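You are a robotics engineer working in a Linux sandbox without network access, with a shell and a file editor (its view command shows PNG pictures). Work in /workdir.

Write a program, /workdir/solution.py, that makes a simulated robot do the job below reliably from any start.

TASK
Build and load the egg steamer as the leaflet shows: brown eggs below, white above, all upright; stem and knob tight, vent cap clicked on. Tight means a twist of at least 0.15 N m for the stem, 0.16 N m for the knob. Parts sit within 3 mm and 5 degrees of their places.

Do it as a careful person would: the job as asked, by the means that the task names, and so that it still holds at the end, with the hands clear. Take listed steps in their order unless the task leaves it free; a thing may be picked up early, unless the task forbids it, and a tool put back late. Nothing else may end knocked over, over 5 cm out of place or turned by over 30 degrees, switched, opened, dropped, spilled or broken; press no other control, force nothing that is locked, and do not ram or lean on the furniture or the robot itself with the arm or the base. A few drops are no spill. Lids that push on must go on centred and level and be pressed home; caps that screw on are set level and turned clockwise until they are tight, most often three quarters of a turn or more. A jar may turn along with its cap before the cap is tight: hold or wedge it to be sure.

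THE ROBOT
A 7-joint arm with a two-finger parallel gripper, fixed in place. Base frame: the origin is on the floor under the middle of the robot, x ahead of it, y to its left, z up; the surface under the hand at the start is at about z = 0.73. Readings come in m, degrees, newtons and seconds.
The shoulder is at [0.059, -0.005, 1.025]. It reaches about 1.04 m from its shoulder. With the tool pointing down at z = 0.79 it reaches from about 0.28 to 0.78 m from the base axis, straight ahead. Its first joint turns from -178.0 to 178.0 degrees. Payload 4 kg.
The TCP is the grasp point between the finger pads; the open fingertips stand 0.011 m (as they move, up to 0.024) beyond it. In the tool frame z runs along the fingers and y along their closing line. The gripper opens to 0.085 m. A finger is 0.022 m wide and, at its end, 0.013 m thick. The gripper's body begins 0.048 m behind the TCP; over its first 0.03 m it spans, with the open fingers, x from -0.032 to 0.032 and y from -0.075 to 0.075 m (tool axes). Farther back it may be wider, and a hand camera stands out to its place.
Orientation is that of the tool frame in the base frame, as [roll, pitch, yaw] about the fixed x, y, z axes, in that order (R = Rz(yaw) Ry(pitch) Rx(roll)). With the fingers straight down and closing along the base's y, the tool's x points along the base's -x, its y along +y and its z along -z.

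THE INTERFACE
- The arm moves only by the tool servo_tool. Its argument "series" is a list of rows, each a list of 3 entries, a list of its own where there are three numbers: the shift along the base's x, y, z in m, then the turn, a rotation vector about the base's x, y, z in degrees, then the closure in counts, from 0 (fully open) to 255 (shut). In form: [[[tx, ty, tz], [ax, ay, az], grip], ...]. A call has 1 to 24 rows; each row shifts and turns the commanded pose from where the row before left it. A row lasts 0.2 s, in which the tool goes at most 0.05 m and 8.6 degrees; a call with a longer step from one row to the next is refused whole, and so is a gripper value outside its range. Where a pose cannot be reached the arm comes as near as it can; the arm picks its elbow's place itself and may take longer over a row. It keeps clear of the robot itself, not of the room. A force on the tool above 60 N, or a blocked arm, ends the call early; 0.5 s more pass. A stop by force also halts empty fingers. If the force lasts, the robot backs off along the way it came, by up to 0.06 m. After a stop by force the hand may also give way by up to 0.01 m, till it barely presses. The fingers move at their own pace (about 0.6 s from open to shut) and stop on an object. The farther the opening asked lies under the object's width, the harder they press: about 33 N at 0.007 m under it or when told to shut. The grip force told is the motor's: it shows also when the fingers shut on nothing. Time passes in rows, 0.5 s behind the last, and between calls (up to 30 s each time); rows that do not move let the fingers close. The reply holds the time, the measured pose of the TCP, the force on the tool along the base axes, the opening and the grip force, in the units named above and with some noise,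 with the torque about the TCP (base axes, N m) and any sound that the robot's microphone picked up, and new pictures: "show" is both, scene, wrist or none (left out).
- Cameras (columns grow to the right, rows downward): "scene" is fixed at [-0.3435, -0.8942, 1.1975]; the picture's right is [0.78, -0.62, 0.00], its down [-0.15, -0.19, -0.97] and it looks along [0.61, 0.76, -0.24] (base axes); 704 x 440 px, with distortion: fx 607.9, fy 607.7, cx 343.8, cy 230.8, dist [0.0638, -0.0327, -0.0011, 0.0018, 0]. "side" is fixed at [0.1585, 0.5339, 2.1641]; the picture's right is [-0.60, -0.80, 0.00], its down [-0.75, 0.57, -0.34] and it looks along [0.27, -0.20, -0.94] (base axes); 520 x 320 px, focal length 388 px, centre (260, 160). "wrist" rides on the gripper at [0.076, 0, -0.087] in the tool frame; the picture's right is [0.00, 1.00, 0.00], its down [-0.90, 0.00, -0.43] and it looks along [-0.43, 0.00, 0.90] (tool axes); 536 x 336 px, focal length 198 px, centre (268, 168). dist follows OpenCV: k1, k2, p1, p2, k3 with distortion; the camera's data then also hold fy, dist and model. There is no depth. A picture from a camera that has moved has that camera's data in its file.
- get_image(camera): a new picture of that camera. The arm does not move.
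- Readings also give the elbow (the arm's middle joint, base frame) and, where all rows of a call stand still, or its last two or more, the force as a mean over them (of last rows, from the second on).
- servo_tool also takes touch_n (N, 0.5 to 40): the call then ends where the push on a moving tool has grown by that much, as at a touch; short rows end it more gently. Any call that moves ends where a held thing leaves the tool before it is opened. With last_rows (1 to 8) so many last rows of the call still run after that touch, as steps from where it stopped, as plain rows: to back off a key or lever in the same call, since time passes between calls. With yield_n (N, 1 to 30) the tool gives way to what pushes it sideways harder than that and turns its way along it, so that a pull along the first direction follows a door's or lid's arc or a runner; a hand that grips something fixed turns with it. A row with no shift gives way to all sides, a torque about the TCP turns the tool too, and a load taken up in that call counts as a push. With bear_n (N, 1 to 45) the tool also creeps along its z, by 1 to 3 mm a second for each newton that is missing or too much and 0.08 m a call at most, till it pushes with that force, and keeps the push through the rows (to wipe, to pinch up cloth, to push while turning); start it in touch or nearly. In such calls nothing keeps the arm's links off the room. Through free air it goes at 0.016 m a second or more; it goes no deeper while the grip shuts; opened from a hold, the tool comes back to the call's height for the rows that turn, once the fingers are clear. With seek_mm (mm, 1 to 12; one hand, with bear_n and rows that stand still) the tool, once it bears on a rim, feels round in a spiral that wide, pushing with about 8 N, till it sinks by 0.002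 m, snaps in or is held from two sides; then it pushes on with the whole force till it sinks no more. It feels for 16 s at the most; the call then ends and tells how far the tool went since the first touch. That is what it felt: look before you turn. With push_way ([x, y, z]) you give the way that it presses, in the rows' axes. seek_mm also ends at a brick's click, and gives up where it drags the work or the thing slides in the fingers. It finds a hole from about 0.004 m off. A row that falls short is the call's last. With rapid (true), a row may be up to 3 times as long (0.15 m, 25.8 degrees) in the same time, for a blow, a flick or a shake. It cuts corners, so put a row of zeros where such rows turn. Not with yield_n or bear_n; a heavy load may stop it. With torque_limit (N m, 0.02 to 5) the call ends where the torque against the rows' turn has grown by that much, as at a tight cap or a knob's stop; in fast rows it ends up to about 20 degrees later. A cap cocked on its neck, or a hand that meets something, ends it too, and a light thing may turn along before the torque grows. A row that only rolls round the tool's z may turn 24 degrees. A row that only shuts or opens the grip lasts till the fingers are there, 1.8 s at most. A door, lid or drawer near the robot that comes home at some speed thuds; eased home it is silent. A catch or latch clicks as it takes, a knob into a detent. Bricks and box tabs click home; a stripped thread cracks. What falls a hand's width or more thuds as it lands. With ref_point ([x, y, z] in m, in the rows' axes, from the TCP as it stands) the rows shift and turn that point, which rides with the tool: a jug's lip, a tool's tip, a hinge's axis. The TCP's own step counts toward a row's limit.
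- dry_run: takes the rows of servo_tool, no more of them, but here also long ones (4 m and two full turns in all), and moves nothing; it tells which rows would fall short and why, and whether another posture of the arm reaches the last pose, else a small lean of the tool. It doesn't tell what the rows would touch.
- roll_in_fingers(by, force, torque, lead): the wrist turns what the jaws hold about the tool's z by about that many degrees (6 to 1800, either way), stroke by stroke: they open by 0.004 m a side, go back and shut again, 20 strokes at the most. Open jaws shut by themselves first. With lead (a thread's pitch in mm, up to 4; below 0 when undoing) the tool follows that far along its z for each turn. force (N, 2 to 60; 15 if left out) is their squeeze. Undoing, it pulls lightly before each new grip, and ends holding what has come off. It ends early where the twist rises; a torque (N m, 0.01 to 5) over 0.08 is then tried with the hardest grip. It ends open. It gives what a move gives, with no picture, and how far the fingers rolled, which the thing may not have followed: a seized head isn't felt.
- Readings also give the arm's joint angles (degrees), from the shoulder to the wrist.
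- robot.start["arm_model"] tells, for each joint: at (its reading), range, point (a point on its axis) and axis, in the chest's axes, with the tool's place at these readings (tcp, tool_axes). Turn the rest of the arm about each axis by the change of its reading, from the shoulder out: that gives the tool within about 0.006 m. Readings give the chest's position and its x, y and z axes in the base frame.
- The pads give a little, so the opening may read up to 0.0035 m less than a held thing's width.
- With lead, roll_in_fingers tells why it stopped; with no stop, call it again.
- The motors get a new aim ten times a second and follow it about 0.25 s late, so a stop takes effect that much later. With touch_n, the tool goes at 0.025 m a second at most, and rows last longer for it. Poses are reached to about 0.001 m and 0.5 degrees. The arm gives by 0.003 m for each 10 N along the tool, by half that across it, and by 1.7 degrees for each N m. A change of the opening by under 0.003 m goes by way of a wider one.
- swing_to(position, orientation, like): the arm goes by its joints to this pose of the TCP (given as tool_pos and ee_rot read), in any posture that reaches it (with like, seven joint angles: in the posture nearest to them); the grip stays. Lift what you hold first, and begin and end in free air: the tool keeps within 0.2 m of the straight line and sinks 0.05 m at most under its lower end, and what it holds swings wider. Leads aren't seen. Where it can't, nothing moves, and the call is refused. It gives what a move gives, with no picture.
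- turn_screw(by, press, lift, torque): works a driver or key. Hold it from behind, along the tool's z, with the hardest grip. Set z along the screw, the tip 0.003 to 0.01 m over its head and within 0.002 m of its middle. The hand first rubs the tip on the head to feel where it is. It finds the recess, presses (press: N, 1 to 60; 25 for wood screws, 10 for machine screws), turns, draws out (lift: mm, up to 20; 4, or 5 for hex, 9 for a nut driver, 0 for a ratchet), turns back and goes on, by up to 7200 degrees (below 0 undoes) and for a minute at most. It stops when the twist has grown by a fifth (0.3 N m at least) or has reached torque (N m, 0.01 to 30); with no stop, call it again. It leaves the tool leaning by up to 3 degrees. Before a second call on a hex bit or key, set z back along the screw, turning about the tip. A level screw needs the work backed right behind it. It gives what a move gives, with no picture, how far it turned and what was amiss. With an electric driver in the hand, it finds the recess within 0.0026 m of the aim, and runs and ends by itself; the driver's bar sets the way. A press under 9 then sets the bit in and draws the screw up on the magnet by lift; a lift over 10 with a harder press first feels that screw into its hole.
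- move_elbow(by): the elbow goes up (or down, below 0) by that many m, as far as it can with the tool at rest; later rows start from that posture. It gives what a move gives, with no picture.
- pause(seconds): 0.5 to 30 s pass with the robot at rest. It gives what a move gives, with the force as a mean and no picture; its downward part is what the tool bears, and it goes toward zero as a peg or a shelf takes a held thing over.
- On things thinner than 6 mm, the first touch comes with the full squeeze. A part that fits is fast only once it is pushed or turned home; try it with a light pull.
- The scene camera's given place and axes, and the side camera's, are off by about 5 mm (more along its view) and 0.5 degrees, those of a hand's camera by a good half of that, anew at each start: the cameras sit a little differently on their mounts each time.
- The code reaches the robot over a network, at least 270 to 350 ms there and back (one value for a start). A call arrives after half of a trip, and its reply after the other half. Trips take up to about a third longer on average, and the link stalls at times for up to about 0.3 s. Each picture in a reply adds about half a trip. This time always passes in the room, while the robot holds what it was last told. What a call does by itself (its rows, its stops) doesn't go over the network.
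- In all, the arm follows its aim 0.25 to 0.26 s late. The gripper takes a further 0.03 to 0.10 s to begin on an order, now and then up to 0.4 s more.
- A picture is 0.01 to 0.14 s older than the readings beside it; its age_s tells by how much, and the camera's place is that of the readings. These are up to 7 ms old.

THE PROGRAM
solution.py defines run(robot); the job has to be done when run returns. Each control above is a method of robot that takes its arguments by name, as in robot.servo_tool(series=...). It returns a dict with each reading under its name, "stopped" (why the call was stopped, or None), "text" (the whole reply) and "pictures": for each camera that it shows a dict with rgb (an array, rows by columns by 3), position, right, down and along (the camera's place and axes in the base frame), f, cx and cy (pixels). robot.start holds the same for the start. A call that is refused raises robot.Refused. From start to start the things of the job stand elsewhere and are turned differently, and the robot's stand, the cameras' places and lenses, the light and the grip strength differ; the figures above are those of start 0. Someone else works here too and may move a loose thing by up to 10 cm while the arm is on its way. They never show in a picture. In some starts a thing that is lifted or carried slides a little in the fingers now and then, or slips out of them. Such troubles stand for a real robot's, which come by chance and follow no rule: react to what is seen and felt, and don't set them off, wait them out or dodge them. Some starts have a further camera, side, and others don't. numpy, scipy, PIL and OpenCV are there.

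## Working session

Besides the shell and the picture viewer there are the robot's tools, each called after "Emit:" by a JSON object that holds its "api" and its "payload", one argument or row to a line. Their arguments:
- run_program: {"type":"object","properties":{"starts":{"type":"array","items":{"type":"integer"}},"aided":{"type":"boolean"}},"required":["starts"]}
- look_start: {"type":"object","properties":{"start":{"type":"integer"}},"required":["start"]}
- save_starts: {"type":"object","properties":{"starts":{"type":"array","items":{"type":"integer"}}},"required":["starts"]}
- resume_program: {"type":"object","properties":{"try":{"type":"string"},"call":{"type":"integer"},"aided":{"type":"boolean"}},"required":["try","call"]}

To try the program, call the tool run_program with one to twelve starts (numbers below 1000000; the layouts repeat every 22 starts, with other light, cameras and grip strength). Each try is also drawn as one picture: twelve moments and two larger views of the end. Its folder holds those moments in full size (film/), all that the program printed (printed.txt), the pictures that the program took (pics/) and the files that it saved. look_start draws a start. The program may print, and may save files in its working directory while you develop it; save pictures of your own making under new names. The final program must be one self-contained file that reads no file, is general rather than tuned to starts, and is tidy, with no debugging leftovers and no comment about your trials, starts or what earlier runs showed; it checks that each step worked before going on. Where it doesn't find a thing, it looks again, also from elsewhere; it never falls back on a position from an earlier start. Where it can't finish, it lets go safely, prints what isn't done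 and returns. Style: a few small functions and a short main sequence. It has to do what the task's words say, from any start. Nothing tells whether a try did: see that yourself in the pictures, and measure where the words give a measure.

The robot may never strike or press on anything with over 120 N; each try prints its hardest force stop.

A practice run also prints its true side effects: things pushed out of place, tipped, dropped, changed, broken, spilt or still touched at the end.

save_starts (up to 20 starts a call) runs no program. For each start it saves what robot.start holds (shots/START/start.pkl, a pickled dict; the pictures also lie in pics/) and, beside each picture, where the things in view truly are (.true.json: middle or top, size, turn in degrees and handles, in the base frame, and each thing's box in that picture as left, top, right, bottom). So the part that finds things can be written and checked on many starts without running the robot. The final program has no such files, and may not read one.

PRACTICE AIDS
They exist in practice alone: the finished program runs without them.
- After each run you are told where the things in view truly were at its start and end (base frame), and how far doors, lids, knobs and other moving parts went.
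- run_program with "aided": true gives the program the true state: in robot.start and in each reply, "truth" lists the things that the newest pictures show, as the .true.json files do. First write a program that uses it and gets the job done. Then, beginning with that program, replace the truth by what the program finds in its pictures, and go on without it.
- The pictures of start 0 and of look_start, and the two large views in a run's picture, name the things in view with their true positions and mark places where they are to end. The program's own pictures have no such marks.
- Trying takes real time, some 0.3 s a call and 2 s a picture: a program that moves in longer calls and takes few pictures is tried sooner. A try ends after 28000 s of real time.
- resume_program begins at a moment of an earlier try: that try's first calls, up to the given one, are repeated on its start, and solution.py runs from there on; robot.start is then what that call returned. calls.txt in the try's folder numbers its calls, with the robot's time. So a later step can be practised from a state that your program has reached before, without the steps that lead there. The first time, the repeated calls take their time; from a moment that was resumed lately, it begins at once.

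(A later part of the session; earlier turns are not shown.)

Emit:
{"api": "run_program", "payload": {
  "starts": [175,187,188,189,190,191,192,193,194,195,196,197],
  "aided": false
}}

```text
start 175: the program ran to its end; ended at 1299 s after 601 calls; force stops 0; side effects: none; picture: runs/048_start175/film.png
truly, at the start (base frame, m): steamer pan middle [0.518, 0.092, 0.757], turned -84.0 degrees; egg rack middle [0.759, 0.429, 0.741], turned 98.0 degrees; egg rack middle [0.727, 0.208, 0.741], turned -97.0 degrees; large egg middle [0.498, 0.532, 0.758], turned -4.0 degrees; large egg middle [0.609, 0.554, 0.758], turned 153.0 degrees; large egg middle [0.621, 0.366, 0.758], turned 24.0 degrees; large egg middle [0.471, 0.275, 0.765], turned -90.0 degrees; large egg middle [0.423, 0.527, 0.758], turned 64.0 degrees; large egg middle [0.396, 0.458, 0.758], turned -1.0 degrees; large egg middle [0.412, 0.348, 0.758], turned 7.0 degrees; large egg middle [0.609, 0.455, 0.758], turned 1.0 degrees; steamer dome middle [0.611, -0.228, 0.81], turned -91.0 degrees; stem middle [0.449, -0.188, 0.769], turned 177.0 degrees; knob middle [0.597, -0.1, 0.74], turned -15.0 degrees; vent cap middle [0.67, 0.07, 0.737], turned -47.0 degrees; egg holder middle [0.503, 0.37, 0.74], turned -90.0 degrees
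truly, at the end (base frame, m): steamer pan middle [0.514, 0.081, 0.757], turned -83.0 degrees; egg rack middle [0.514, 0.081, 0.828], turned 94.0 degrees; egg rack middle [0.513, 0.081, 0.761], turned -173.0 degrees; large egg middle [0.471, 0.115, 0.767], turned -140.0 degrees; large egg middle [0.48, 0.039, 0.767], turned 130.0 degrees; large egg middle [0.556, 0.048, 0.767], turned 108.0 degrees; large egg middle [0.547, 0.123, 0.768], turned -90.0 degrees; large egg middle [0.423, 0.527, 0.758], turned 64.0 degrees; large egg middle [0.396, 0.458, 0.758], turned -1.0 degrees; large egg middle [0.412, 0.348, 0.758], turned 7.0 degrees; large egg middle [0.609, 0.455, 0.758], turned 1.0 degrees; steamer dome middle [0.611, -0.228, 0.81], turned -91.0 degrees; stem middle [0.514, 0.081, 0.811], turned -143.0 degrees; knob middle [0.597, -0.1, 0.74], turned -15.0 degrees; vent cap middle [0.67, 0.07, 0.737], turned -47.0 degrees; egg holder middle [0.503, 0.37, 0.74], turned -90.0 degrees
Setback: the arm was stopped (stopped in row 3: the held thing left the tool; the commanded pose is now the measured one)
Setback: the rack did not come to rest in its place
Setback: the rack did not come to rest in its place
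Setback: the rack did not come to rest in its place
Setback: the arm was stopped (stopped in row 8: the held thing left the tool; the commanded pose is now the measured one)
Setback: the rack is not to be seen
Setback: the rack is not to be seen
Setback: the rack is not to be seen
Setback: the rack is not to be seen
Not done: upper rack, lining up the upper rack, knob, tightening the knob, white eggs, dome, centring the dome, vent cap, pressing the vent cap home, checking the dome

start 187: the program ran to its end; ended at 1841 s after 876 calls; force stops 0; side effects: none; picture: runs/048_start187/film.png
truly, at the start (base frame, m): steamer pan middle [0.538, 0.08, 0.757], turned -90.0 degrees; egg rack middle [0.749, 0.428, 0.741], turned -95.0 degrees; egg rack middle [0.713, 0.215, 0.741], turned -90.0 degrees; large egg middle [0.471, 0.464, 0.765], turned -90.0 degrees; large egg middle [0.471, 0.401, 0.765], turned -90.0 degrees; large egg middle [0.471, 0.338, 0.765], turned -90.0 degrees; large egg middle [0.471, 0.275, 0.765], turned -90.0 degrees; large egg middle [0.614, 0.471, 0.758], turned -93.0 degrees; large egg middle [0.568, 0.533, 0.758], turned -83.0 degrees; large egg middle [0.535, 0.338, 0.765], turned -90.0 degrees; large egg middle [0.535, 0.275, 0.765], turned -90.0 degrees; steamer dome middle [0.699, -0.158, 0.81], turned -177.0 degrees; stem middle [0.418, -0.213, 0.769], turned 45.0 degrees; knob middle [0.525, -0.282, 0.74], turned 64.0 degrees; vent cap middle [0.498, -0.221, 0.737], turned 14.0 degrees; leaflet middle [0.912, -0.014, 0.863], turned -90.0 degrees
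truly, at the end (base frame, m): steamer pan middle [0.531, 0.074, 0.757], turned -92.0 degrees; egg rack middle [0.531, 0.074, 0.828], turned -93.0 degrees; egg rack middle [0.531, 0.073, 0.761], turned -2.0 degrees; large egg middle [0.492, 0.036, 0.768], turned -130.0 degrees; large egg middle [0.494, 0.112, 0.767], turned -80.0 degrees; large egg middle [0.57, 0.11, 0.768], turned -101.0 degrees; large egg middle [0.568, 0.033, 0.768], turned -90.0 degrees; large egg middle [0.491, 0.037, 0.835], turned -39.0 degrees; large egg middle [0.571, 0.11, 0.835], turned -107.0 degrees; large egg middle [0.494, 0.114, 0.834], turned -15.0 degrees; large egg middle [0.567, 0.034, 0.835], turned -55.0 degrees; steamer dome middle [0.531, 0.073, 0.832], turned 177.0 degrees; stem middle [0.531, 0.074, 0.811], turned 32.0 degrees; knob middle [0.531, 0.074, 0.849], turned 51.0 degrees; vent cap middle [0.531, 0.073, 0.912], turned 2.0 degrees; leaflet middle [0.912, -0.014, 0.863], turned -90.0 degrees

start 188: the program ran to its end; ended at 2433 s after 1261 calls; force stops 0; side effects: es egg7 on the floor; picture: runs/048_start188/film.png
truly, at the start (base frame, m): steamer pan middle [0.588, 0.13, 0.757], turned -90.0 degrees; egg rack middle [0.81, 0.483, 0.741], turned 81.0 degrees; egg rack middle [0.766, 0.27, 0.741], turned -90.0 degrees; large egg middle [0.521, 0.515, 0.765], turned -90.0 degrees; large egg middle [0.557, 0.586, 0.758], turned -83.0 degrees; large egg middle [0.521, 0.389, 0.765], turned -90.0 degrees; large egg middle [0.461, 0.448, 0.758], turned -91.0 degrees; large egg middle [0.585, 0.515, 0.765], turned -90.0 degrees; large egg middle [0.585, 0.452, 0.765], turned -90.0 degrees; large egg middle [0.585, 0.389, 0.765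], turned -90.0 degrees; large egg middle [0.585, 0.326, 0.765], turned -90.0 degrees; steamer dome middle [0.739, -0.123, 0.81], turned 81.0 degrees; stem middle [0.746, 0.052, 0.769], turned 8.0 degrees; knob middle [0.521, -0.044, 0.74], turned -130.0 degrees; vent cap middle [0.508, -0.191, 0.737], turned 42.0 degrees; egg holder middle [0.553, 0.42, 0.74], turned -90.0 degrees
truly, at the end (base frame, m): steamer pan middle [0.589, 0.129, 0.757], turned -91.0 degrees; egg rack middle [0.589, 0.128, 0.828], turned 89.0 degrees; egg rack middle [0.588, 0.129, 0.761], turned -3.0 degrees; large egg middle [0.552, 0.169, 0.767], turned -172.0 degrees; large egg middle [0.548, 0.092, 0.767], turned -104.0 degrees; large egg middle [0.624, 0.088, 0.768], turned -165.0 degrees; large egg middle [0.628, 0.165, 0.768], turned -70.0 degrees; large egg middle [0.55, 0.09, 0.835], turned -50.0 degrees; large egg middle [0.552, 0.166, 0.835], turned -30.0 degrees; large egg middle [0.627, 0.089, 0.835], turned -46.0 degrees; large egg middle [0.07, 0.662, 0.021], turned 29.0 degrees; steamer dome middle [0.739, -0.123, 0.81], turned 81.0 degrees; stem middle [0.589, 0.129, 0.811], turned -153.0 degrees; knob middle [0.589, 0.129, 0.849], turned -142.0 degrees; vent cap middle [0.508, -0.191, 0.737], turned 42.0 degrees; blue dishcloth middle [0.686, -0.369, 0.753]
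Setback: the stem did not come to rest in its place
Setback: the stem is not in its place
Setback: the arm was stopped (stopped in row 13: the held thing left the tool; the commanded pose is now the measured one)
Setback: the white egg is not to be seen
Setback: not found: white egg
Setback: not found: white egg
Setback: not found: white egg
Setback: not found: white egg
Setback: not found: white egg
Setback: not found: white egg
Setback: not found: white egg
Setback: not found: white egg
Not done: white eggs, dome, centring the dome, vent cap, pressing the vent cap home, checking the dome

start 189: the program ran to its end; ended at 1811 s after 851 calls; force stops 0; side effects: none; picture: runs/048_start189/film.png
truly, at the start (base frame, m): steamer pan middle [0.537, 0.133, 0.757], turned 82.0 degrees; egg rack middle [0.795, 0.53, 0.741], turned -158.0 degrees; egg rack middle [0.78, 0.27, 0.741], turned -92.0 degrees; large egg middle [0.464, 0.494, 0.758], turned -87.0 degrees; large egg middle [0.521, 0.451, 0.765], turned -90.0 degrees; large egg middle [0.521, 0.388, 0.765], turned -90.0 degrees; large egg middle [0.521, 0.325, 0.765], turned -90.0 degrees; large egg middle [0.565, 0.576, 0.758], turned -119.0 degrees; large egg middle [0.585, 0.451, 0.765], turned -90.0 degrees; large egg middle [0.585, 0.388, 0.765], turned -90.0 degrees; large egg middle [0.585, 0.325, 0.765], turned -90.0 degrees; steamer dome middle [0.734, -0.126, 0.81], turned -100.0 degrees; stem middle [0.502, -0.239, 0.769], turned 48.0 degrees; knob middle [0.596, -0.134, 0.74], turned -13.0 degrees; vent cap middle [0.56, -0.068, 0.737], turned -5.0 degrees; egg holder middle [0.553, 0.42, 0.74], turned -90.0 degrees
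truly, at the end (base frame, m): steamer pan middle [0.53, 0.134, 0.757], turned 80.0 degrees; egg rack middle [0.53, 0.135, 0.828], turned -101.0 degrees; egg rack middle [0.53, 0.134, 0.761], turned -10.0 degrees; large egg middle [0.574, 0.165, 0.768], turned -63.0 degrees; large egg middle [0.485, 0.103, 0.768], turned -82.0 degrees; large egg middle [0.499, 0.179, 0.768], turned 164.0 degrees; large egg middle [0.561, 0.09, 0.767], turned -89.0 degrees; large egg middle [0.486, 0.104, 0.835], turned -118.0 degrees; large egg middle [0.575, 0.165, 0.835], turned 148.0 degrees; large egg middle [0.5, 0.179, 0.835], turned -23.0 degrees; large egg middle [0.561, 0.09, 0.834], turned -44.0 degrees; steamer dome middle [0.529, 0.134, 0.832], turned -131.0 degrees; stem middle [0.53, 0.134, 0.811], turned 43.0 degrees; knob middle [0.53, 0.134, 0.849], turned 25.0 degrees; vent cap middle [0.529, 0.134, 0.912], turned 0.0 degrees; leaflet middle [0.998, 0.046, 0.863], turned -91.0 degrees

start 190: the program ran to its end; ended at 1838 s after 866 calls; force stops 0; side effects: none; picture: runs/048_start190/film.png
truly, at the start (base frame, m): steamer pan middle [0.294, -0.311, 0.757], turned -139.0 degrees; egg rack middle [0.766, -0.275, 0.741], turned 69.0 degrees; egg rack middle [0.515, -0.352, 0.741], turned -135.0 degrees; large egg middle [0.601, -0.136, 0.758], turned 30.0 degrees; large egg middle [0.542, 0.069, 0.758], turned -102.0 degrees; large egg middle [0.422, -0.092, 0.765], turned -132.0 degrees; large egg middle [0.401, -0.469, 0.758], turned 7.0 degrees; large egg middle [0.554, -0.042, 0.765], turned -132.0 degrees; large egg middle [0.511, -0.088, 0.765], turned -132.0 degrees; large egg middle [0.662, -0.045, 0.758], turned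 143.0 degrees; large egg middle [0.469, -0.135, 0.765], turned 37.0 degrees; steamer dome middle [0.236, -0.627, 0.81], turned -148.0 degrees; stem middle [-0.01, -0.557, 0.769], turned -115.0 degrees; knob middle [0.108, -0.48, 0.74], turned -70.0 degrees; vent cap middle [-0.008, -0.488, 0.737], turned -93.0 degrees; egg holder middle [0.466, -0.09, 0.74], turned -132.0 degrees
truly, at the end (base frame, m): steamer pan middle [0.295, -0.309, 0.757], turned -139.0 degrees; egg rack middle [0.296, -0.309, 0.828], turned -48.0 degrees; egg rack middle [0.295, -0.309, 0.761], turned -140.0 degrees; large egg middle [0.299, -0.255, 0.768], turned 49.0 degrees; large egg middle [0.29, -0.362, 0.767], turned -106.0 degrees; large egg middle [0.348, -0.313, 0.767], turned -128.0 degrees; large egg middle [0.241, -0.304, 0.767], turned -128.0 degrees; large egg middle [0.242, -0.306, 0.835], turned -86.0 degrees; large egg middle [0.293, -0.363, 0.835], turned -101.0 degrees; large egg middle [0.35, -0.312, 0.835], turned 114.0 degrees; large egg middle [0.299, -0.255, 0.835], turned 68.0 degrees; steamer dome middle [0.296, -0.309, 0.832], turned -157.0 degrees; stem middle [0.295, -0.309, 0.811], turned -128.0 degrees; knob middle [0.295, -0.309, 0.849], turned -71.0 degrees; vent cap middle [0.296, -0.309, 0.912], turned -87.0 degrees; leaflet middle [0.52, -0.697, 0.863], turned -135.0 degrees
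Setback: the brown egg is not where it was

start 191: the program ran to its end; ended at 1882 s after 889 calls; force stops 0; side effects: none; picture: runs/048_start191/film.png
truly, at the start (base frame, m): steamer pan middle [0.522, 0.184, 0.757], turned -90.0 degrees; egg rack middle [0.78, 0.559, 0.741], turned 55.0 degrees; egg rack middle [0.717, 0.263, 0.741], turned -91.0 degrees; large egg middle [0.41, 0.442, 0.758], turned 91.0 degrees; large egg middle [0.516, 0.631, 0.758], turned -13.0 degrees; large egg middle [0.486, 0.423, 0.765], turned -86.0 degrees; large egg middle [0.491, 0.361, 0.765], turned -86.0 degrees; large egg middle [0.54, 0.554, 0.765], turned -86.0 degrees; large egg middle [0.545, 0.491, 0.765], turned -86.0 degrees; large egg middle [0.55, 0.428, 0.765], turned -86.0 degrees; large egg middle [0.414, 0.576, 0.758], turned -4.0 degrees; steamer dome middle [0.675, -0.069, 0.81], turned 92.0 degrees; stem middle [0.691, 0.065, 0.769], turned 80.0 degrees; knob middle [0.442, -0.065, 0.74], turned 149.0 degrees; vent cap middle [0.524, -0.069, 0.737], turned 131.0 degrees
truly, at the end (base frame, m): steamer pan middle [0.523, 0.183, 0.757], turned -90.0 degrees; egg rack middle [0.523, 0.183, 0.828], turned 0.0 degrees; egg rack middle [0.523, 0.182, 0.761], turned -1.0 degrees; large egg middle [0.561, 0.144, 0.767], turned 56.0 degrees; large egg middle [0.484, 0.145, 0.768], turned -16.0 degrees; large egg middle [0.485, 0.221, 0.768], turned -8.0 degrees; large egg middle [0.561, 0.22, 0.768], turned -94.0 degrees; large egg middle [0.561, 0.221, 0.835], turned 138.0 degrees; large egg middle [0.485, 0.144, 0.835], turned -42.0 degrees; large egg middle [0.562, 0.145, 0.835], turned -30.0 degrees; large egg middle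 [0.485, 0.221, 0.834], turned -79.0 degrees; steamer dome middle [0.524, 0.183, 0.832], turned 96.0 degrees; stem middle [0.523, 0.183, 0.811], turned 67.0 degrees; knob middle [0.523, 0.183, 0.849], turned 140.0 degrees; vent cap middle [0.524, 0.183, 0.912], turned 138.0 degrees; leaflet middle [0.947, 0.182, 0.863], turned -93.0 degrees
Setback: the arm was stopped (stopped in row 7: the held thing left the tool; the commanded pose is now the measured one)

start 192: the program ran to its end; ended at 1845 s after 856 calls; force stops 0; side effects: none; picture: runs/048_start192/film.png
truly, at the start (base frame, m): steamer pan middle [0.515, 0.067, 0.757], turned -89.0 degrees; egg rack middle [0.708, 0.431, 0.741], turned -60.0 degrees; egg rack middle [0.713, 0.215, 0.741], turned -90.0 degrees; large egg middle [0.471, 0.464, 0.765], turned -90.0 degrees; large egg middle [0.471, 0.401, 0.765], turned -90.0 degrees; large egg middle [0.471, 0.338, 0.765], turned -90.0 degrees; large egg middle [0.412, 0.269, 0.758], turned 9.0 degrees; large egg middle [0.593, 0.261, 0.758], turned -1.0 degrees; large egg middle [0.454, 0.545, 0.758], turned -48.0 degrees; large egg middle [0.535, 0.338, 0.765], turned -90.0 degrees; large egg middle [0.535, 0.275, 0.765], turned -90.0 degrees; steamer dome middle [0.65, -0.179, 0.81], turned 170.0 degrees; stem middle [0.446, -0.123, 0.769], turned 28.0 degrees; knob middle [0.468, -0.23, 0.74], turned 111.0 degrees; vent cap middle [0.458, -0.294, 0.737], turned 19.0 degrees; leaflet middle [0.927, 0.035, 0.863], turned -94.0 degrees
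truly, at the end (base frame, m): steamer pan middle [0.514, 0.069, 0.757], turned -93.0 degrees; egg rack middle [0.514, 0.07, 0.828], turned -5.0 degrees; egg rack middle [0.514, 0.069, 0.761], turned 176.0 degrees; large egg middle [0.473, 0.033, 0.768], turned -114.0 degrees; large egg middle [0.555, 0.104, 0.768], turned -97.0 degrees; large egg middle [0.478, 0.109, 0.767], turned 75.0 degrees; large egg middle [0.549, 0.028, 0.768], turned -27.0 degrees; large egg middle [0.473, 0.035, 0.834], turned -106.0 degrees; large egg middle [0.555, 0.105, 0.835], turned 103.0 degrees; large egg middle [0.549, 0.029, 0.835], turned -19.0 degrees; large egg middle [0.479, 0.111, 0.835], turned -123.0 degrees; steamer dome middle [0.514, 0.069, 0.832], turned 166.0 degrees; stem middle [0.514, 0.069, 0.811], turned 14.0 degrees; knob middle [0.514, 0.069, 0.849], turned 84.0 degrees; vent cap middle [0.514, 0.069, 0.912], turned 18.0 degrees; leaflet middle [0.927, 0.035, 0.863], turned -94.0 degrees

start 193: the program ran to its end; ended at 1899 s after 920 calls; force stops 0; side effects: none; picture: runs/048_start193/film.png
truly, at the start (base frame, m): steamer pan middle [0.463, 0.079, 0.757], turned -92.0 degrees; egg rack middle [0.692, 0.434, 0.741], turned 80.0 degrees; egg rack middle [0.693, 0.216, 0.741], turned -84.0 degrees; large egg middle [0.424, 0.454, 0.765], turned -88.0 degrees; large egg middle [0.426, 0.391, 0.765], turned -88.0 degrees; large egg middle [0.428, 0.328, 0.765], turned -88.0 degrees; large egg middle [0.415, 0.532, 0.758], turned 93.0 degrees; large egg middle [0.488, 0.456, 0.765], turned -88.0 degrees; large egg middle [0.363, 0.316, 0.758], turned 92.0 degrees; large egg middle [0.492, 0.33, 0.765], turned -88.0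 degrees; large egg middle [0.493, 0.267, 0.765], turned -88.0 degrees; steamer dome middle [0.574, -0.188, 0.81], turned 86.0 degrees; stem middle [0.609, -0.05, 0.769], turned -157.0 degrees; knob middle [0.384, -0.086, 0.74], turned 65.0 degrees; vent cap middle [0.407, -0.282, 0.737], turned 54.0 degrees; egg holder middle [0.459, 0.361, 0.74], turned -88.0 degrees
truly, at the end (base frame, m): steamer pan middle [0.463, 0.077, 0.757], turned -92.0 degrees; egg rack middle [0.463, 0.077, 0.828], turned -3.0 degrees; egg rack middle [0.463, 0.077, 0.761], turned 177.0 degrees; large egg middle [0.426, 0.117, 0.767], turned -104.0 degrees; large egg middle [0.499, 0.037, 0.767], turned 166.0 degrees; large egg middle [0.503, 0.113, 0.767], turned -81.0 degrees; large egg middle [0.423, 0.04, 0.768], turned -117.0 degrees; large egg middle [0.424, 0.04, 0.835], turned 175.0 degrees; large egg middle [0.5, 0.037, 0.835], turned -174.0 degrees; large egg middle [0.503, 0.113, 0.835], turned -146.0 degrees; large egg middle [0.427, 0.117, 0.835], turned -32.0 degrees; steamer dome middle [0.465, 0.077, 0.832], turned 78.0 degrees; stem middle [0.463, 0.077, 0.811], turned -171.0 degrees; knob middle [0.463, 0.077, 0.849], turned 54.0 degrees; vent cap middle [0.465, 0.077, 0.912], turned 51.0 degrees; leaflet middle [0.905, 0.041, 0.863], turned -90.0 degrees
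Setback: the fingers did not get the rack
Setback: the white egg has left the fingers

start 194: the program ran to its end; ended at 1901 s after 905 calls; force stops 0; side effects: none; picture: runs/048_start194/film.png
truly, at the start (base frame, m): steamer pan middle [0.488, 0.13, 0.757], turned -90.0 degrees; egg rack middle [0.711, 0.463, 0.741], turned -90.0 degrees; egg rack middle [0.663, 0.265, 0.741], turned -90.0 degrees; large egg middle [0.586, 0.56, 0.758], turned -96.0 degrees; large egg middle [0.483, 0.577, 0.758], turned -20.0 degrees; large egg middle [0.362, 0.478, 0.758], turned -172.0 degrees; large egg middle [0.365, 0.296, 0.758], turned 15.0 degrees; large egg middle [0.398, 0.58, 0.758], turned 105.0 degrees; large egg middle [0.498, 0.435, 0.765], turned -88.0 degrees; large egg middle [0.5, 0.372, 0.765], turned -88.0 degrees; large egg middle [0.503, 0.309, 0.765], turned -88.0 degrees; steamer dome middle [0.608, -0.118, 0.81], turned -89.0 degrees; stem middle [0.361, 0.102, 0.769], turned 94.0 degrees; knob middle [0.562, -0.249, 0.74], turned -10.0 degrees; vent cap middle [0.472, -0.142, 0.737], turned -37.0 degrees; egg holder middle [0.467, 0.402, 0.74], turned -88.0 degrees
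truly, at the end (base frame, m): steamer pan middle [0.487, 0.13, 0.757], turned -90.0 degrees; egg rack middle [0.487, 0.129, 0.828], turned -179.0 degrees; egg rack middle [0.486, 0.129, 0.761], turned 179.0 degrees; large egg middle [0.448, 0.091, 0.767], turned -102.0 degrees; large egg middle [0.449, 0.168, 0.768], turned -155.0 degrees; large egg middle [0.525, 0.167, 0.768], turned -110.0 degrees; large egg middle [0.524, 0.09, 0.768], turned -4.0 degrees; large egg middle [0.524, 0.168, 0.835], turned -71.0 degrees; large egg middle [0.449, 0.09, 0.835], turned 149.0 degrees; large egg middle [0.448, 0.166, 0.834], turned -32.0 degrees; large egg middle [0.526, 0.091, 0.835], turned -43.0 degrees; steamer dome middle [0.487, 0.128, 0.832], turned -91.0 degrees; stem middle [0.487, 0.13, 0.811], turned 81.0 degrees; knob middle [0.487, 0.13, 0.849], turned -19.0 degrees; vent cap middle [0.487, 0.128, 0.913], turned -41.0 degrees; leaflet middle [0.891, 0.071, 0.863], turned -90.0 degrees
Setback: the fingers did not get the rack
Setback: the hand met something at the knob
Setback: the hand met something at the knob

start 195: the program ran to its end; ended at 1338 s after 769 calls; force stops 0; side effects: es egg3 on the floor; picture: runs/048_start195/film.png
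truly, at the start (base frame, m): steamer pan middle [0.488, 0.13, 0.757], turned -90.0 degrees; egg rack middle [0.638, 0.46, 0.741], turned -90.0 degrees; egg rack middle [0.663, 0.265, 0.741], turned -90.0 degrees; large egg middle [0.434, 0.509, 0.765], turned -89.0 degrees; large egg middle [0.435, 0.446, 0.765], turned -89.0 degrees; large egg middle [0.435, 0.383, 0.765], turned -89.0 degrees; large egg middle [0.363, 0.377, 0.758], turned -175.0 degrees; large egg middle [0.363, 0.491, 0.758], turned 175.0 degrees; large egg middle [0.488, 0.587, 0.758], turned -54.0 degrees; large egg middle [0.633, 0.605, 0.758], turned -154.0 degrees; large egg middle [0.5, 0.321, 0.765], turned -89.0 degrees; steamer dome middle [0.633, -0.126, 0.81], turned -158.0 degrees; stem middle [0.357, 0.035, 0.769], turned -41.0 degrees; knob middle [0.619, 0.044, 0.74], turned 23.0 degrees; vent cap middle [0.441, -0.092, 0.737], turned 106.0 degrees
truly, at the end (base frame, m): steamer pan middle [0.487, 0.13, 0.757], turned -90.0 degrees; egg rack middle [0.638, 0.46, 0.741], turned -90.0 degrees; egg rack middle [0.487, 0.131, 0.761], turned 180.0 degrees; large egg middle [0.449, 0.169, 0.768], turned -20.0 degrees; large egg middle [0.525, 0.092, 0.768], turned 148.0 degrees; large egg middle [0.525, 0.168, 0.768], turned -107.0 degrees; large egg middle [0.475, 0.686, 0.021], turned 9.0 degrees; large egg middle [0.363, 0.491, 0.758], turned 175.0 degrees; large egg middle [0.488, 0.587, 0.758], turned -54.0 degrees; large egg middle [0.633, 0.605, 0.758], turned -154.0 degrees; large egg middle [0.5, 0.32, 0.765], turned -89.0 degrees; steamer dome middle [0.633, -0.126, 0.81], turned -158.0 degrees; stem middle [0.487, 0.13, 0.811], turned -53.0 degrees; knob middle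 [0.619, 0.044, 0.74], turned 23.0 degrees; vent cap middle [0.441, -0.092, 0.737], turned 106.0 degrees; blue dishcloth middle [0.586, -0.369, 0.753]
Setback: the arm was stopped (stopped in row 8: the held thing left the tool; the commanded pose is now the measured one)
Setback: the brown egg is not to be seen
Setback: not found: brown egg
Setback: not found: brown egg
Setback: not found: brown egg
Setback: not found: brown egg
Setback: not found: brown egg
Setback: not found: brown egg
Setback: not found: brown egg
Setback: not found: brown egg
Not done: brown eggs, upper rack, lining up the upper rack, knob, tightening the knob, white eggs, dome, centring the dome, vent cap, pressing the vent cap home, checking the dome

start 196: the program ran to its end; ended at 1729 s after 814 calls; force stops 0; side effects: none; picture: runs/048_start196/film.png
truly, at the start (base frame, m): steamer pan middle [0.488, 0.13, 0.757], turned -90.0 degrees; egg rack middle [0.677, 0.447, 0.741], turned -90.0 degrees; egg rack middle [0.663, 0.265, 0.741], turned -90.0 degrees; large egg middle [0.404, 0.566, 0.758], turned -94.0 degrees; large egg middle [0.544, 0.509, 0.758], turned 176.0 degrees; large egg middle [0.406, 0.368, 0.765], turned -90.0 degrees; large egg middle [0.406, 0.305, 0.765], turned -90.0 degrees; large egg middle [0.47, 0.493, 0.765], turned -90.0 degrees; large egg middle [0.474, 0.572, 0.758], turned -5.0 degrees; large egg middle [0.659, 0.582, 0.758], turned 137.0 degrees; large egg middle [0.642, 0.106, 0.758], turned 85.0 degrees; steamer dome middle [0.624, -0.137, 0.81], turned 57.0 degrees; stem middle [0.361, -0.02, 0.769], turned -84.0 degrees; knob middle [0.431, -0.053, 0.74], turned -138.0 degrees; vent cap middle [0.391, -0.143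, 0.737], turned 171.0 degrees; egg holder middle [0.438, 0.399, 0.74], turned -90.0 degrees
truly, at the end (base frame, m): steamer pan middle [0.486, 0.128, 0.757], turned -90.0 degrees; egg rack middle [0.486, 0.127, 0.828], turned 0.0 degrees; egg rack middle [0.486, 0.128, 0.761], turned 180.0 degrees; large egg middle [0.447, 0.166, 0.767], turned 146.0 degrees; large egg middle [0.447, 0.09, 0.768], turned -163.0 degrees; large egg middle [0.524, 0.09, 0.767], turned 169.0 degrees; large egg middle [0.524, 0.166, 0.768], turned -95.0 degrees; large egg middle [0.524, 0.089, 0.835], turned -16.0 degrees; large egg middle [0.448, 0.09, 0.835], turned 6.0 degrees; large egg middle [0.524, 0.165, 0.835], turned -13.0 degrees; large egg middle [0.448, 0.166, 0.835], turned 61.0 degrees; steamer dome middle [0.486, 0.126, 0.832], turned 61.0 degrees; stem middle [0.486, 0.128, 0.811], turned -94.0 degrees; knob middle [0.486, 0.128, 0.849], turned -143.0 degrees; vent cap middle [0.486, 0.126, 0.912], turned 169.0 degrees; leaflet middle [0.901, 0.092, 0.863], turned -91.0 degrees

start 197: the program ran to its end; ended at 1894 s after 879 calls; force stops 0; side effects: none; picture: runs/048_start197/film.png
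truly, at the start (base frame, m): steamer pan middle [0.518, 0.092, 0.757], turned -84.0 degrees; egg rack middle [0.759, 0.429, 0.741], turned 98.0 degrees; egg rack middle [0.727, 0.208, 0.741], turned -97.0 degrees; large egg middle [0.498, 0.532, 0.758], turned -4.0 degrees; large egg middle [0.609, 0.554, 0.758], turned 153.0 degrees; large egg middle [0.621, 0.366, 0.758], turned 24.0 degrees; large egg middle [0.471, 0.275, 0.765], turned -90.0 degrees; large egg middle [0.423, 0.527, 0.758], turned 64.0 degrees; large egg middle [0.396, 0.458, 0.758], turned -1.0 degrees; large egg middle [0.412, 0.348, 0.758], turned 7.0 degrees; large egg middle [0.609, 0.455, 0.758], turned 1.0 degrees; steamer dome middle [0.611, -0.228, 0.81], turned -91.0 degrees; stem middle [0.449, -0.188, 0.769], turned 177.0 degrees; knob middle [0.597, -0.1, 0.74], turned -15.0 degrees; vent cap middle [0.67, 0.07, 0.737], turned -47.0 degrees; egg holder middle [0.503, 0.37, 0.74], turned -90.0 degrees
truly, at the end (base frame, m): steamer pan middle [0.519, 0.09, 0.757], turned -84.0 degrees; egg rack middle [0.519, 0.089, 0.828], turned 97.0 degrees; egg rack middle [0.518, 0.089, 0.761], turned -175.0 degrees; large egg middle [0.484, 0.048, 0.768], turned -36.0 degrees; large egg middle [0.553, 0.131, 0.767], turned -51.0 degrees; large egg middle [0.477, 0.123, 0.768], turned -86.0 degrees; large egg middle [0.56, 0.055, 0.767], turned -118.0 degrees; large egg middle [0.561, 0.056, 0.835], turned 66.0 degrees; large egg middle [0.476, 0.122, 0.835], turned 86.0 degrees; large egg middle [0.485, 0.047, 0.835], turned -78.0 degrees; large egg middle [0.552, 0.132, 0.834], turned 108.0 degrees; steamer dome middle [0.519, 0.088, 0.832], turned -85.0 degrees; stem middle [0.519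, 0.09, 0.811], turned -141.0 degrees; knob middle [0.519, 0.09, 0.849], turned -35.0 degrees; vent cap middle [0.519, 0.088, 0.912], turned -54.0 degrees; leaflet middle [0.946, 0.1, 0.863], turned -93.0 degrees
```

```bash
cd /workdir; cmp solution.py solution_v14.py && echo same; wc -l solution.py; ls; ls -d tries/* 2>/dev/null | tail -5
```

```text
same
1331 solution.py
build.sh
cal0.py
dev.py
e_tmp.py
edit.py
fv.py
kin.py
last.py
lib0.py
lib1.py
m18.npy
meas1.py
mkfault.sh
mont.py
o0.txt
o1.txt
pc.py
pics
pm.py
qs.py
resume.py
runs
shots
solution.py
solution_v12.py
solution_v13.py
solution_v14.py
src
src_v10
src_v11
src_v12
src_v13
src_v14
src_v2
src_v3
src_v4
src_v5
src_v6
src_v7
src_v8
src_v9
start0
sumr.py
t1.py
t10.py
t11.py
t12.py
t13.py
t14.py
t15.py
t16.py
t17.py
t18.py
t19.py
t2.py
t20.py
t21.py
t22.py
t23.py
t24.py
t25.py
t26.py
t27.py
t28.py
t29.py
t3.py
t30.py
t31.py
t32.py
t33.py
t34.py
t35.py
t36.py
t37.py
t38.py
t39.py
t4.py
t40.py
t41.py
t42.py
t43.py
t44.py
t45.py
t46.py
t47.py
t48.py
t49.py
t5.py
t50.py
t51.py
t52.py
t53.py
t54.py
t55.py
t56.py
t57.py
t58.py
t6.py
t60.py
t61.py
t62.py
t63.py
t64.py
t65.py
t66.py
t67.py
t68.py
t7.py
t70.py
t71.py
t72.py
t73.py
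t74.py
t75.py
t76.py
t8.py
t9.py
tr.sh
truth.py
v
vis0.py
```

Emit:
{"api": "run_program", "payload": {
  "starts": [198,199,200],
  "aided": false
}}

```text
start 198: the program ran to its end; ended at 1768 s after 821 calls; force stops 0; side effects: none; picture: runs/049_start198/film.png
truly, at the start (base frame, m): steamer pan middle [0.513, 0.086, 0.757], turned -91.0 degrees; egg rack middle [0.704, 0.484, 0.741], turned 83.0 degrees; egg rack middle [0.723, 0.237, 0.741], turned -92.0 degrees; large egg middle [0.471, 0.464, 0.765], turned -90.0 degrees; large egg middle [0.471, 0.401, 0.765], turned -90.0 degrees; large egg middle [0.471, 0.338, 0.765], turned -90.0 degrees; large egg middle [0.471, 0.275, 0.765], turned -90.0 degrees; large egg middle [0.493, 0.522, 0.758], turned -179.0 degrees; large egg middle [0.535, 0.401, 0.765], turned -90.0 degrees; large egg middle [0.409, 0.496, 0.758], turned 82.0 degrees; large egg middle [0.535, 0.275, 0.765], turned -90.0 degrees; steamer dome middle [0.693, -0.197, 0.81], turned -113.0 degrees; stem middle [0.446, -0.108, 0.769], turned -54.0 degrees; knob middle [0.652, 0.037, 0.74], turned -69.0 degrees; vent cap middle [0.527, -0.177, 0.737], turned 175.0 degrees; egg holder middle [0.503, 0.37, 0.74], turned -90.0 degrees
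truly, at the end (base frame, m): steamer pan middle [0.515, 0.084, 0.757], turned -91.0 degrees; egg rack middle [0.516, 0.084, 0.828], turned 178.0 degrees; egg rack middle [0.516, 0.084, 0.761], turned 179.0 degrees; large egg middle [0.477, 0.047, 0.767], turned -170.0 degrees; large egg middle [0.553, 0.045, 0.767], turned -13.0 degrees; large egg middle [0.555, 0.121, 0.768], turned -94.0 degrees; large egg middle [0.479, 0.123, 0.768], turned -89.0 degrees; large egg middle [0.555, 0.121, 0.835], turned 1.0 degrees; large egg middle [0.476, 0.047, 0.834], turned -35.0 degrees; large egg middle [0.479, 0.123, 0.835], turned 21.0 degrees; large egg middle [0.553, 0.044, 0.835], turned -16.0 degrees; steamer dome middle [0.516, 0.083, 0.832], turned -116.0 degrees; stem middle [0.515, 0.084, 0.811], turned -67.0 degrees; knob middle [0.515, 0.084, 0.849], turned -99.0 degrees; vent cap middle [0.516, 0.083, 0.912], turned 173.0 degrees; leaflet middle [0.938, 0.036, 0.863], turned -88.0 degrees
Setback: the rack is not where it was

start 199: the program ran to its end; ended at 2046 s after 961 calls; force stops 0; side effects: none; picture: runs/049_start199/film.png
truly, at the start (base frame, m): steamer pan middle [0.563, 0.116, 0.757], turned -94.0 degrees; egg rack middle [0.816, 0.478, 0.741], turned -30.0 degrees; egg rack middle [0.786, 0.233, 0.741], turned -92.0 degrees; large egg middle [0.471, 0.588, 0.758], turned -90.0 degrees; large egg middle [0.46, 0.45, 0.758], turned -179.0 degrees; large egg middle [0.548, 0.385, 0.765], turned -96.0 degrees; large egg middle [0.541, 0.322, 0.765], turned -96.0 degrees; large egg middle [0.539, 0.606, 0.758], turned 113.0 degrees; large egg middle [0.641, 0.582, 0.758], turned 0.0 degrees; large egg middle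 [0.611, 0.378, 0.765], turned -96.0 degrees; large egg middle [0.444, 0.53, 0.751], turned 79.0 degrees; steamer dome middle [0.71, -0.146, 0.81], turned -7.0 degrees; stem middle [0.738, 0.008, 0.769], turned -150.0 degrees; knob middle [0.524, -0.058, 0.74], turned -152.0 degrees; vent cap middle [0.555, -0.133, 0.737], turned -52.0 degrees; egg holder middle [0.583, 0.413, 0.74], turned -96.0 degrees
truly, at the end (base frame, m): steamer pan middle [0.562, 0.115, 0.757], turned -94.0 degrees; egg rack middle [0.563, 0.115, 0.828], turned -2.0 degrees; egg rack middle [0.563, 0.116, 0.761], turned -4.0 degrees; large egg middle [0.522, 0.08, 0.768], turned -113.0 degrees; large egg middle [0.527, 0.157, 0.768], turned 166.0 degrees; large egg middle [0.598, 0.075, 0.768], turned -95.0 degrees; large egg middle [0.603, 0.151, 0.768], turned -111.0 degrees; large egg middle [0.523, 0.078, 0.835], turned 114.0 degrees; large egg middle [0.602, 0.152, 0.835], turned -152.0 degrees; large egg middle [0.526, 0.155, 0.835], turned -11.0 degrees; large egg middle [0.599, 0.075, 0.835], turned -87.0 degrees; steamer dome middle [0.562, 0.114, 0.832], turned -8.0 degrees; stem middle [0.562, 0.115, 0.811], turned -159.0 degrees; knob middle [0.562, 0.115, 0.849], turned -163.0 degrees; vent cap middle [0.562, 0.114, 0.912], turned -57.0 degrees; leaflet middle [0.985, 0.085, 0.863], turned -90.0 degrees
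Setback: the fingers did not get the rack
Setback: the arm was stopped (stopped in row 8: the held thing left the tool; the commanded pose is now the measured one)
Setback: the arm was stopped (stopped in row 2: the held thing left the tool; the commanded pose is now the measured one)

start 200: the program ran to its end; ended at 2340 s after 1144 calls; force stops 0; side effects: none; picture: runs/049_start200/film.png
truly, at the start (base frame, m): steamer pan middle [0.538, 0.08, 0.757], turned -90.0 degrees; egg rack middle [0.8, 0.421, 0.741], turned -9.0 degrees; egg rack middle [0.713, 0.215, 0.741], turned -90.0 degrees; large egg middle [0.392, 0.437, 0.758], turned 167.0 degrees; large egg middle [0.481, 0.382, 0.765], turned -85.0 degrees; large egg middle [0.411, 0.247, 0.758], turned -96.0 degrees; large egg middle [0.493, 0.257, 0.765], turned -85.0 degrees; large egg middle [0.541, 0.527, 0.758], turned -120.0 degrees; large egg middle [0.545, 0.388, 0.765], turned -85.0 degrees; large egg middle [0.551, 0.325, 0.765], turned -85.0 degrees; large egg middle [0.557, 0.263, 0.765], turned -85.0 degrees; steamer dome middle [0.621, -0.185, 0.81], turned -123.0 degrees; stem middle [0.441, -0.23, 0.769], turned 34.0 degrees; knob middle [0.404, 0.004, 0.74], turned -89.0 degrees; vent cap middle [0.44, -0.124, 0.737], turned 11.0 degrees
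truly, at the end (base frame, m): steamer pan middle [0.539, 0.085, 0.757], turned -91.0 degrees; egg rack middle [0.538, 0.084, 0.828], turned -88.0 degrees; egg rack middle [0.538, 0.085, 0.761], turned -1.0 degrees; large egg middle [0.576, 0.123, 0.767], turned -147.0 degrees; large egg middle [0.499, 0.047, 0.768], turned -65.0 degrees; large egg middle [0.575, 0.046, 0.768], turned -123.0 degrees; large egg middle [0.5, 0.124, 0.768], turned 113.0 degrees; large egg middle [0.575, 0.124, 0.835], turned 33.0 degrees; large egg middle [0.501, 0.045, 0.834], turned 148.0 degrees; large egg middle [0.499, 0.121, 0.834], turned -32.0 degrees; large egg middle [0.578, 0.047, 0.835], turned -51.0 degrees; steamer dome middle [0.538, 0.086, 0.832], turned -121.0 degrees; stem middle [0.539, 0.085, 0.811], turned 24.0 degrees; knob middle [0.539, 0.085, 0.849], turned -119.0 degrees; vent cap middle [0.538, 0.086, 0.913], turned 6.0 degrees; leaflet middle [0.934, 0.058, 0.863], turned -95.0 degrees
Setback: the arm was stopped (stopped in row 10: the held thing left the tool; the commanded pose is now the measured one)
Setback: the rack has left the fingers
Setback: the rack did not come to rest in its place
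Setback: the rack did not come to rest in its place
Setback: the dome has left the fingers
```

```bash
cd /workdir; ls runs/049_start198 runs/049_start198/film; for s in 198 199 200; do echo == $s; cat runs/049_start$s/printed.txt | tail -12; done
```

```text
runs/049_start198:
calls.txt
film
film.png
pics
printed.txt
solution.py

runs/049_start198/film:
00_0s.png
01_46s.png
02_112s.png
03_163s.png
04_235s.png
05_327s.png
06_591s.png
07_814s.png
08_1092s.png
09_1295s.png
10_1515s.png
11_1768s.png
== 198
Setback: the rack is not where it was
== 199
Setback: the fingers did not get the rack
Setback: the arm was stopped (stopped in row 8: the held thing left the tool; the commanded pose is now the measured one)
Setback: the arm was stopped (stopped in row 2: the held thing left the tool; the commanded pose is now the measured one)
== 200
Setback: the arm was stopped (stopped in row 10: the held thing left the tool; the commanded pose is now the measured one)
Setback: the rack has left the fingers
Setback: the rack did not come to rest in its place
Setback: the rack did not come to rest in its place
Setback: the dome has left the fingers
```

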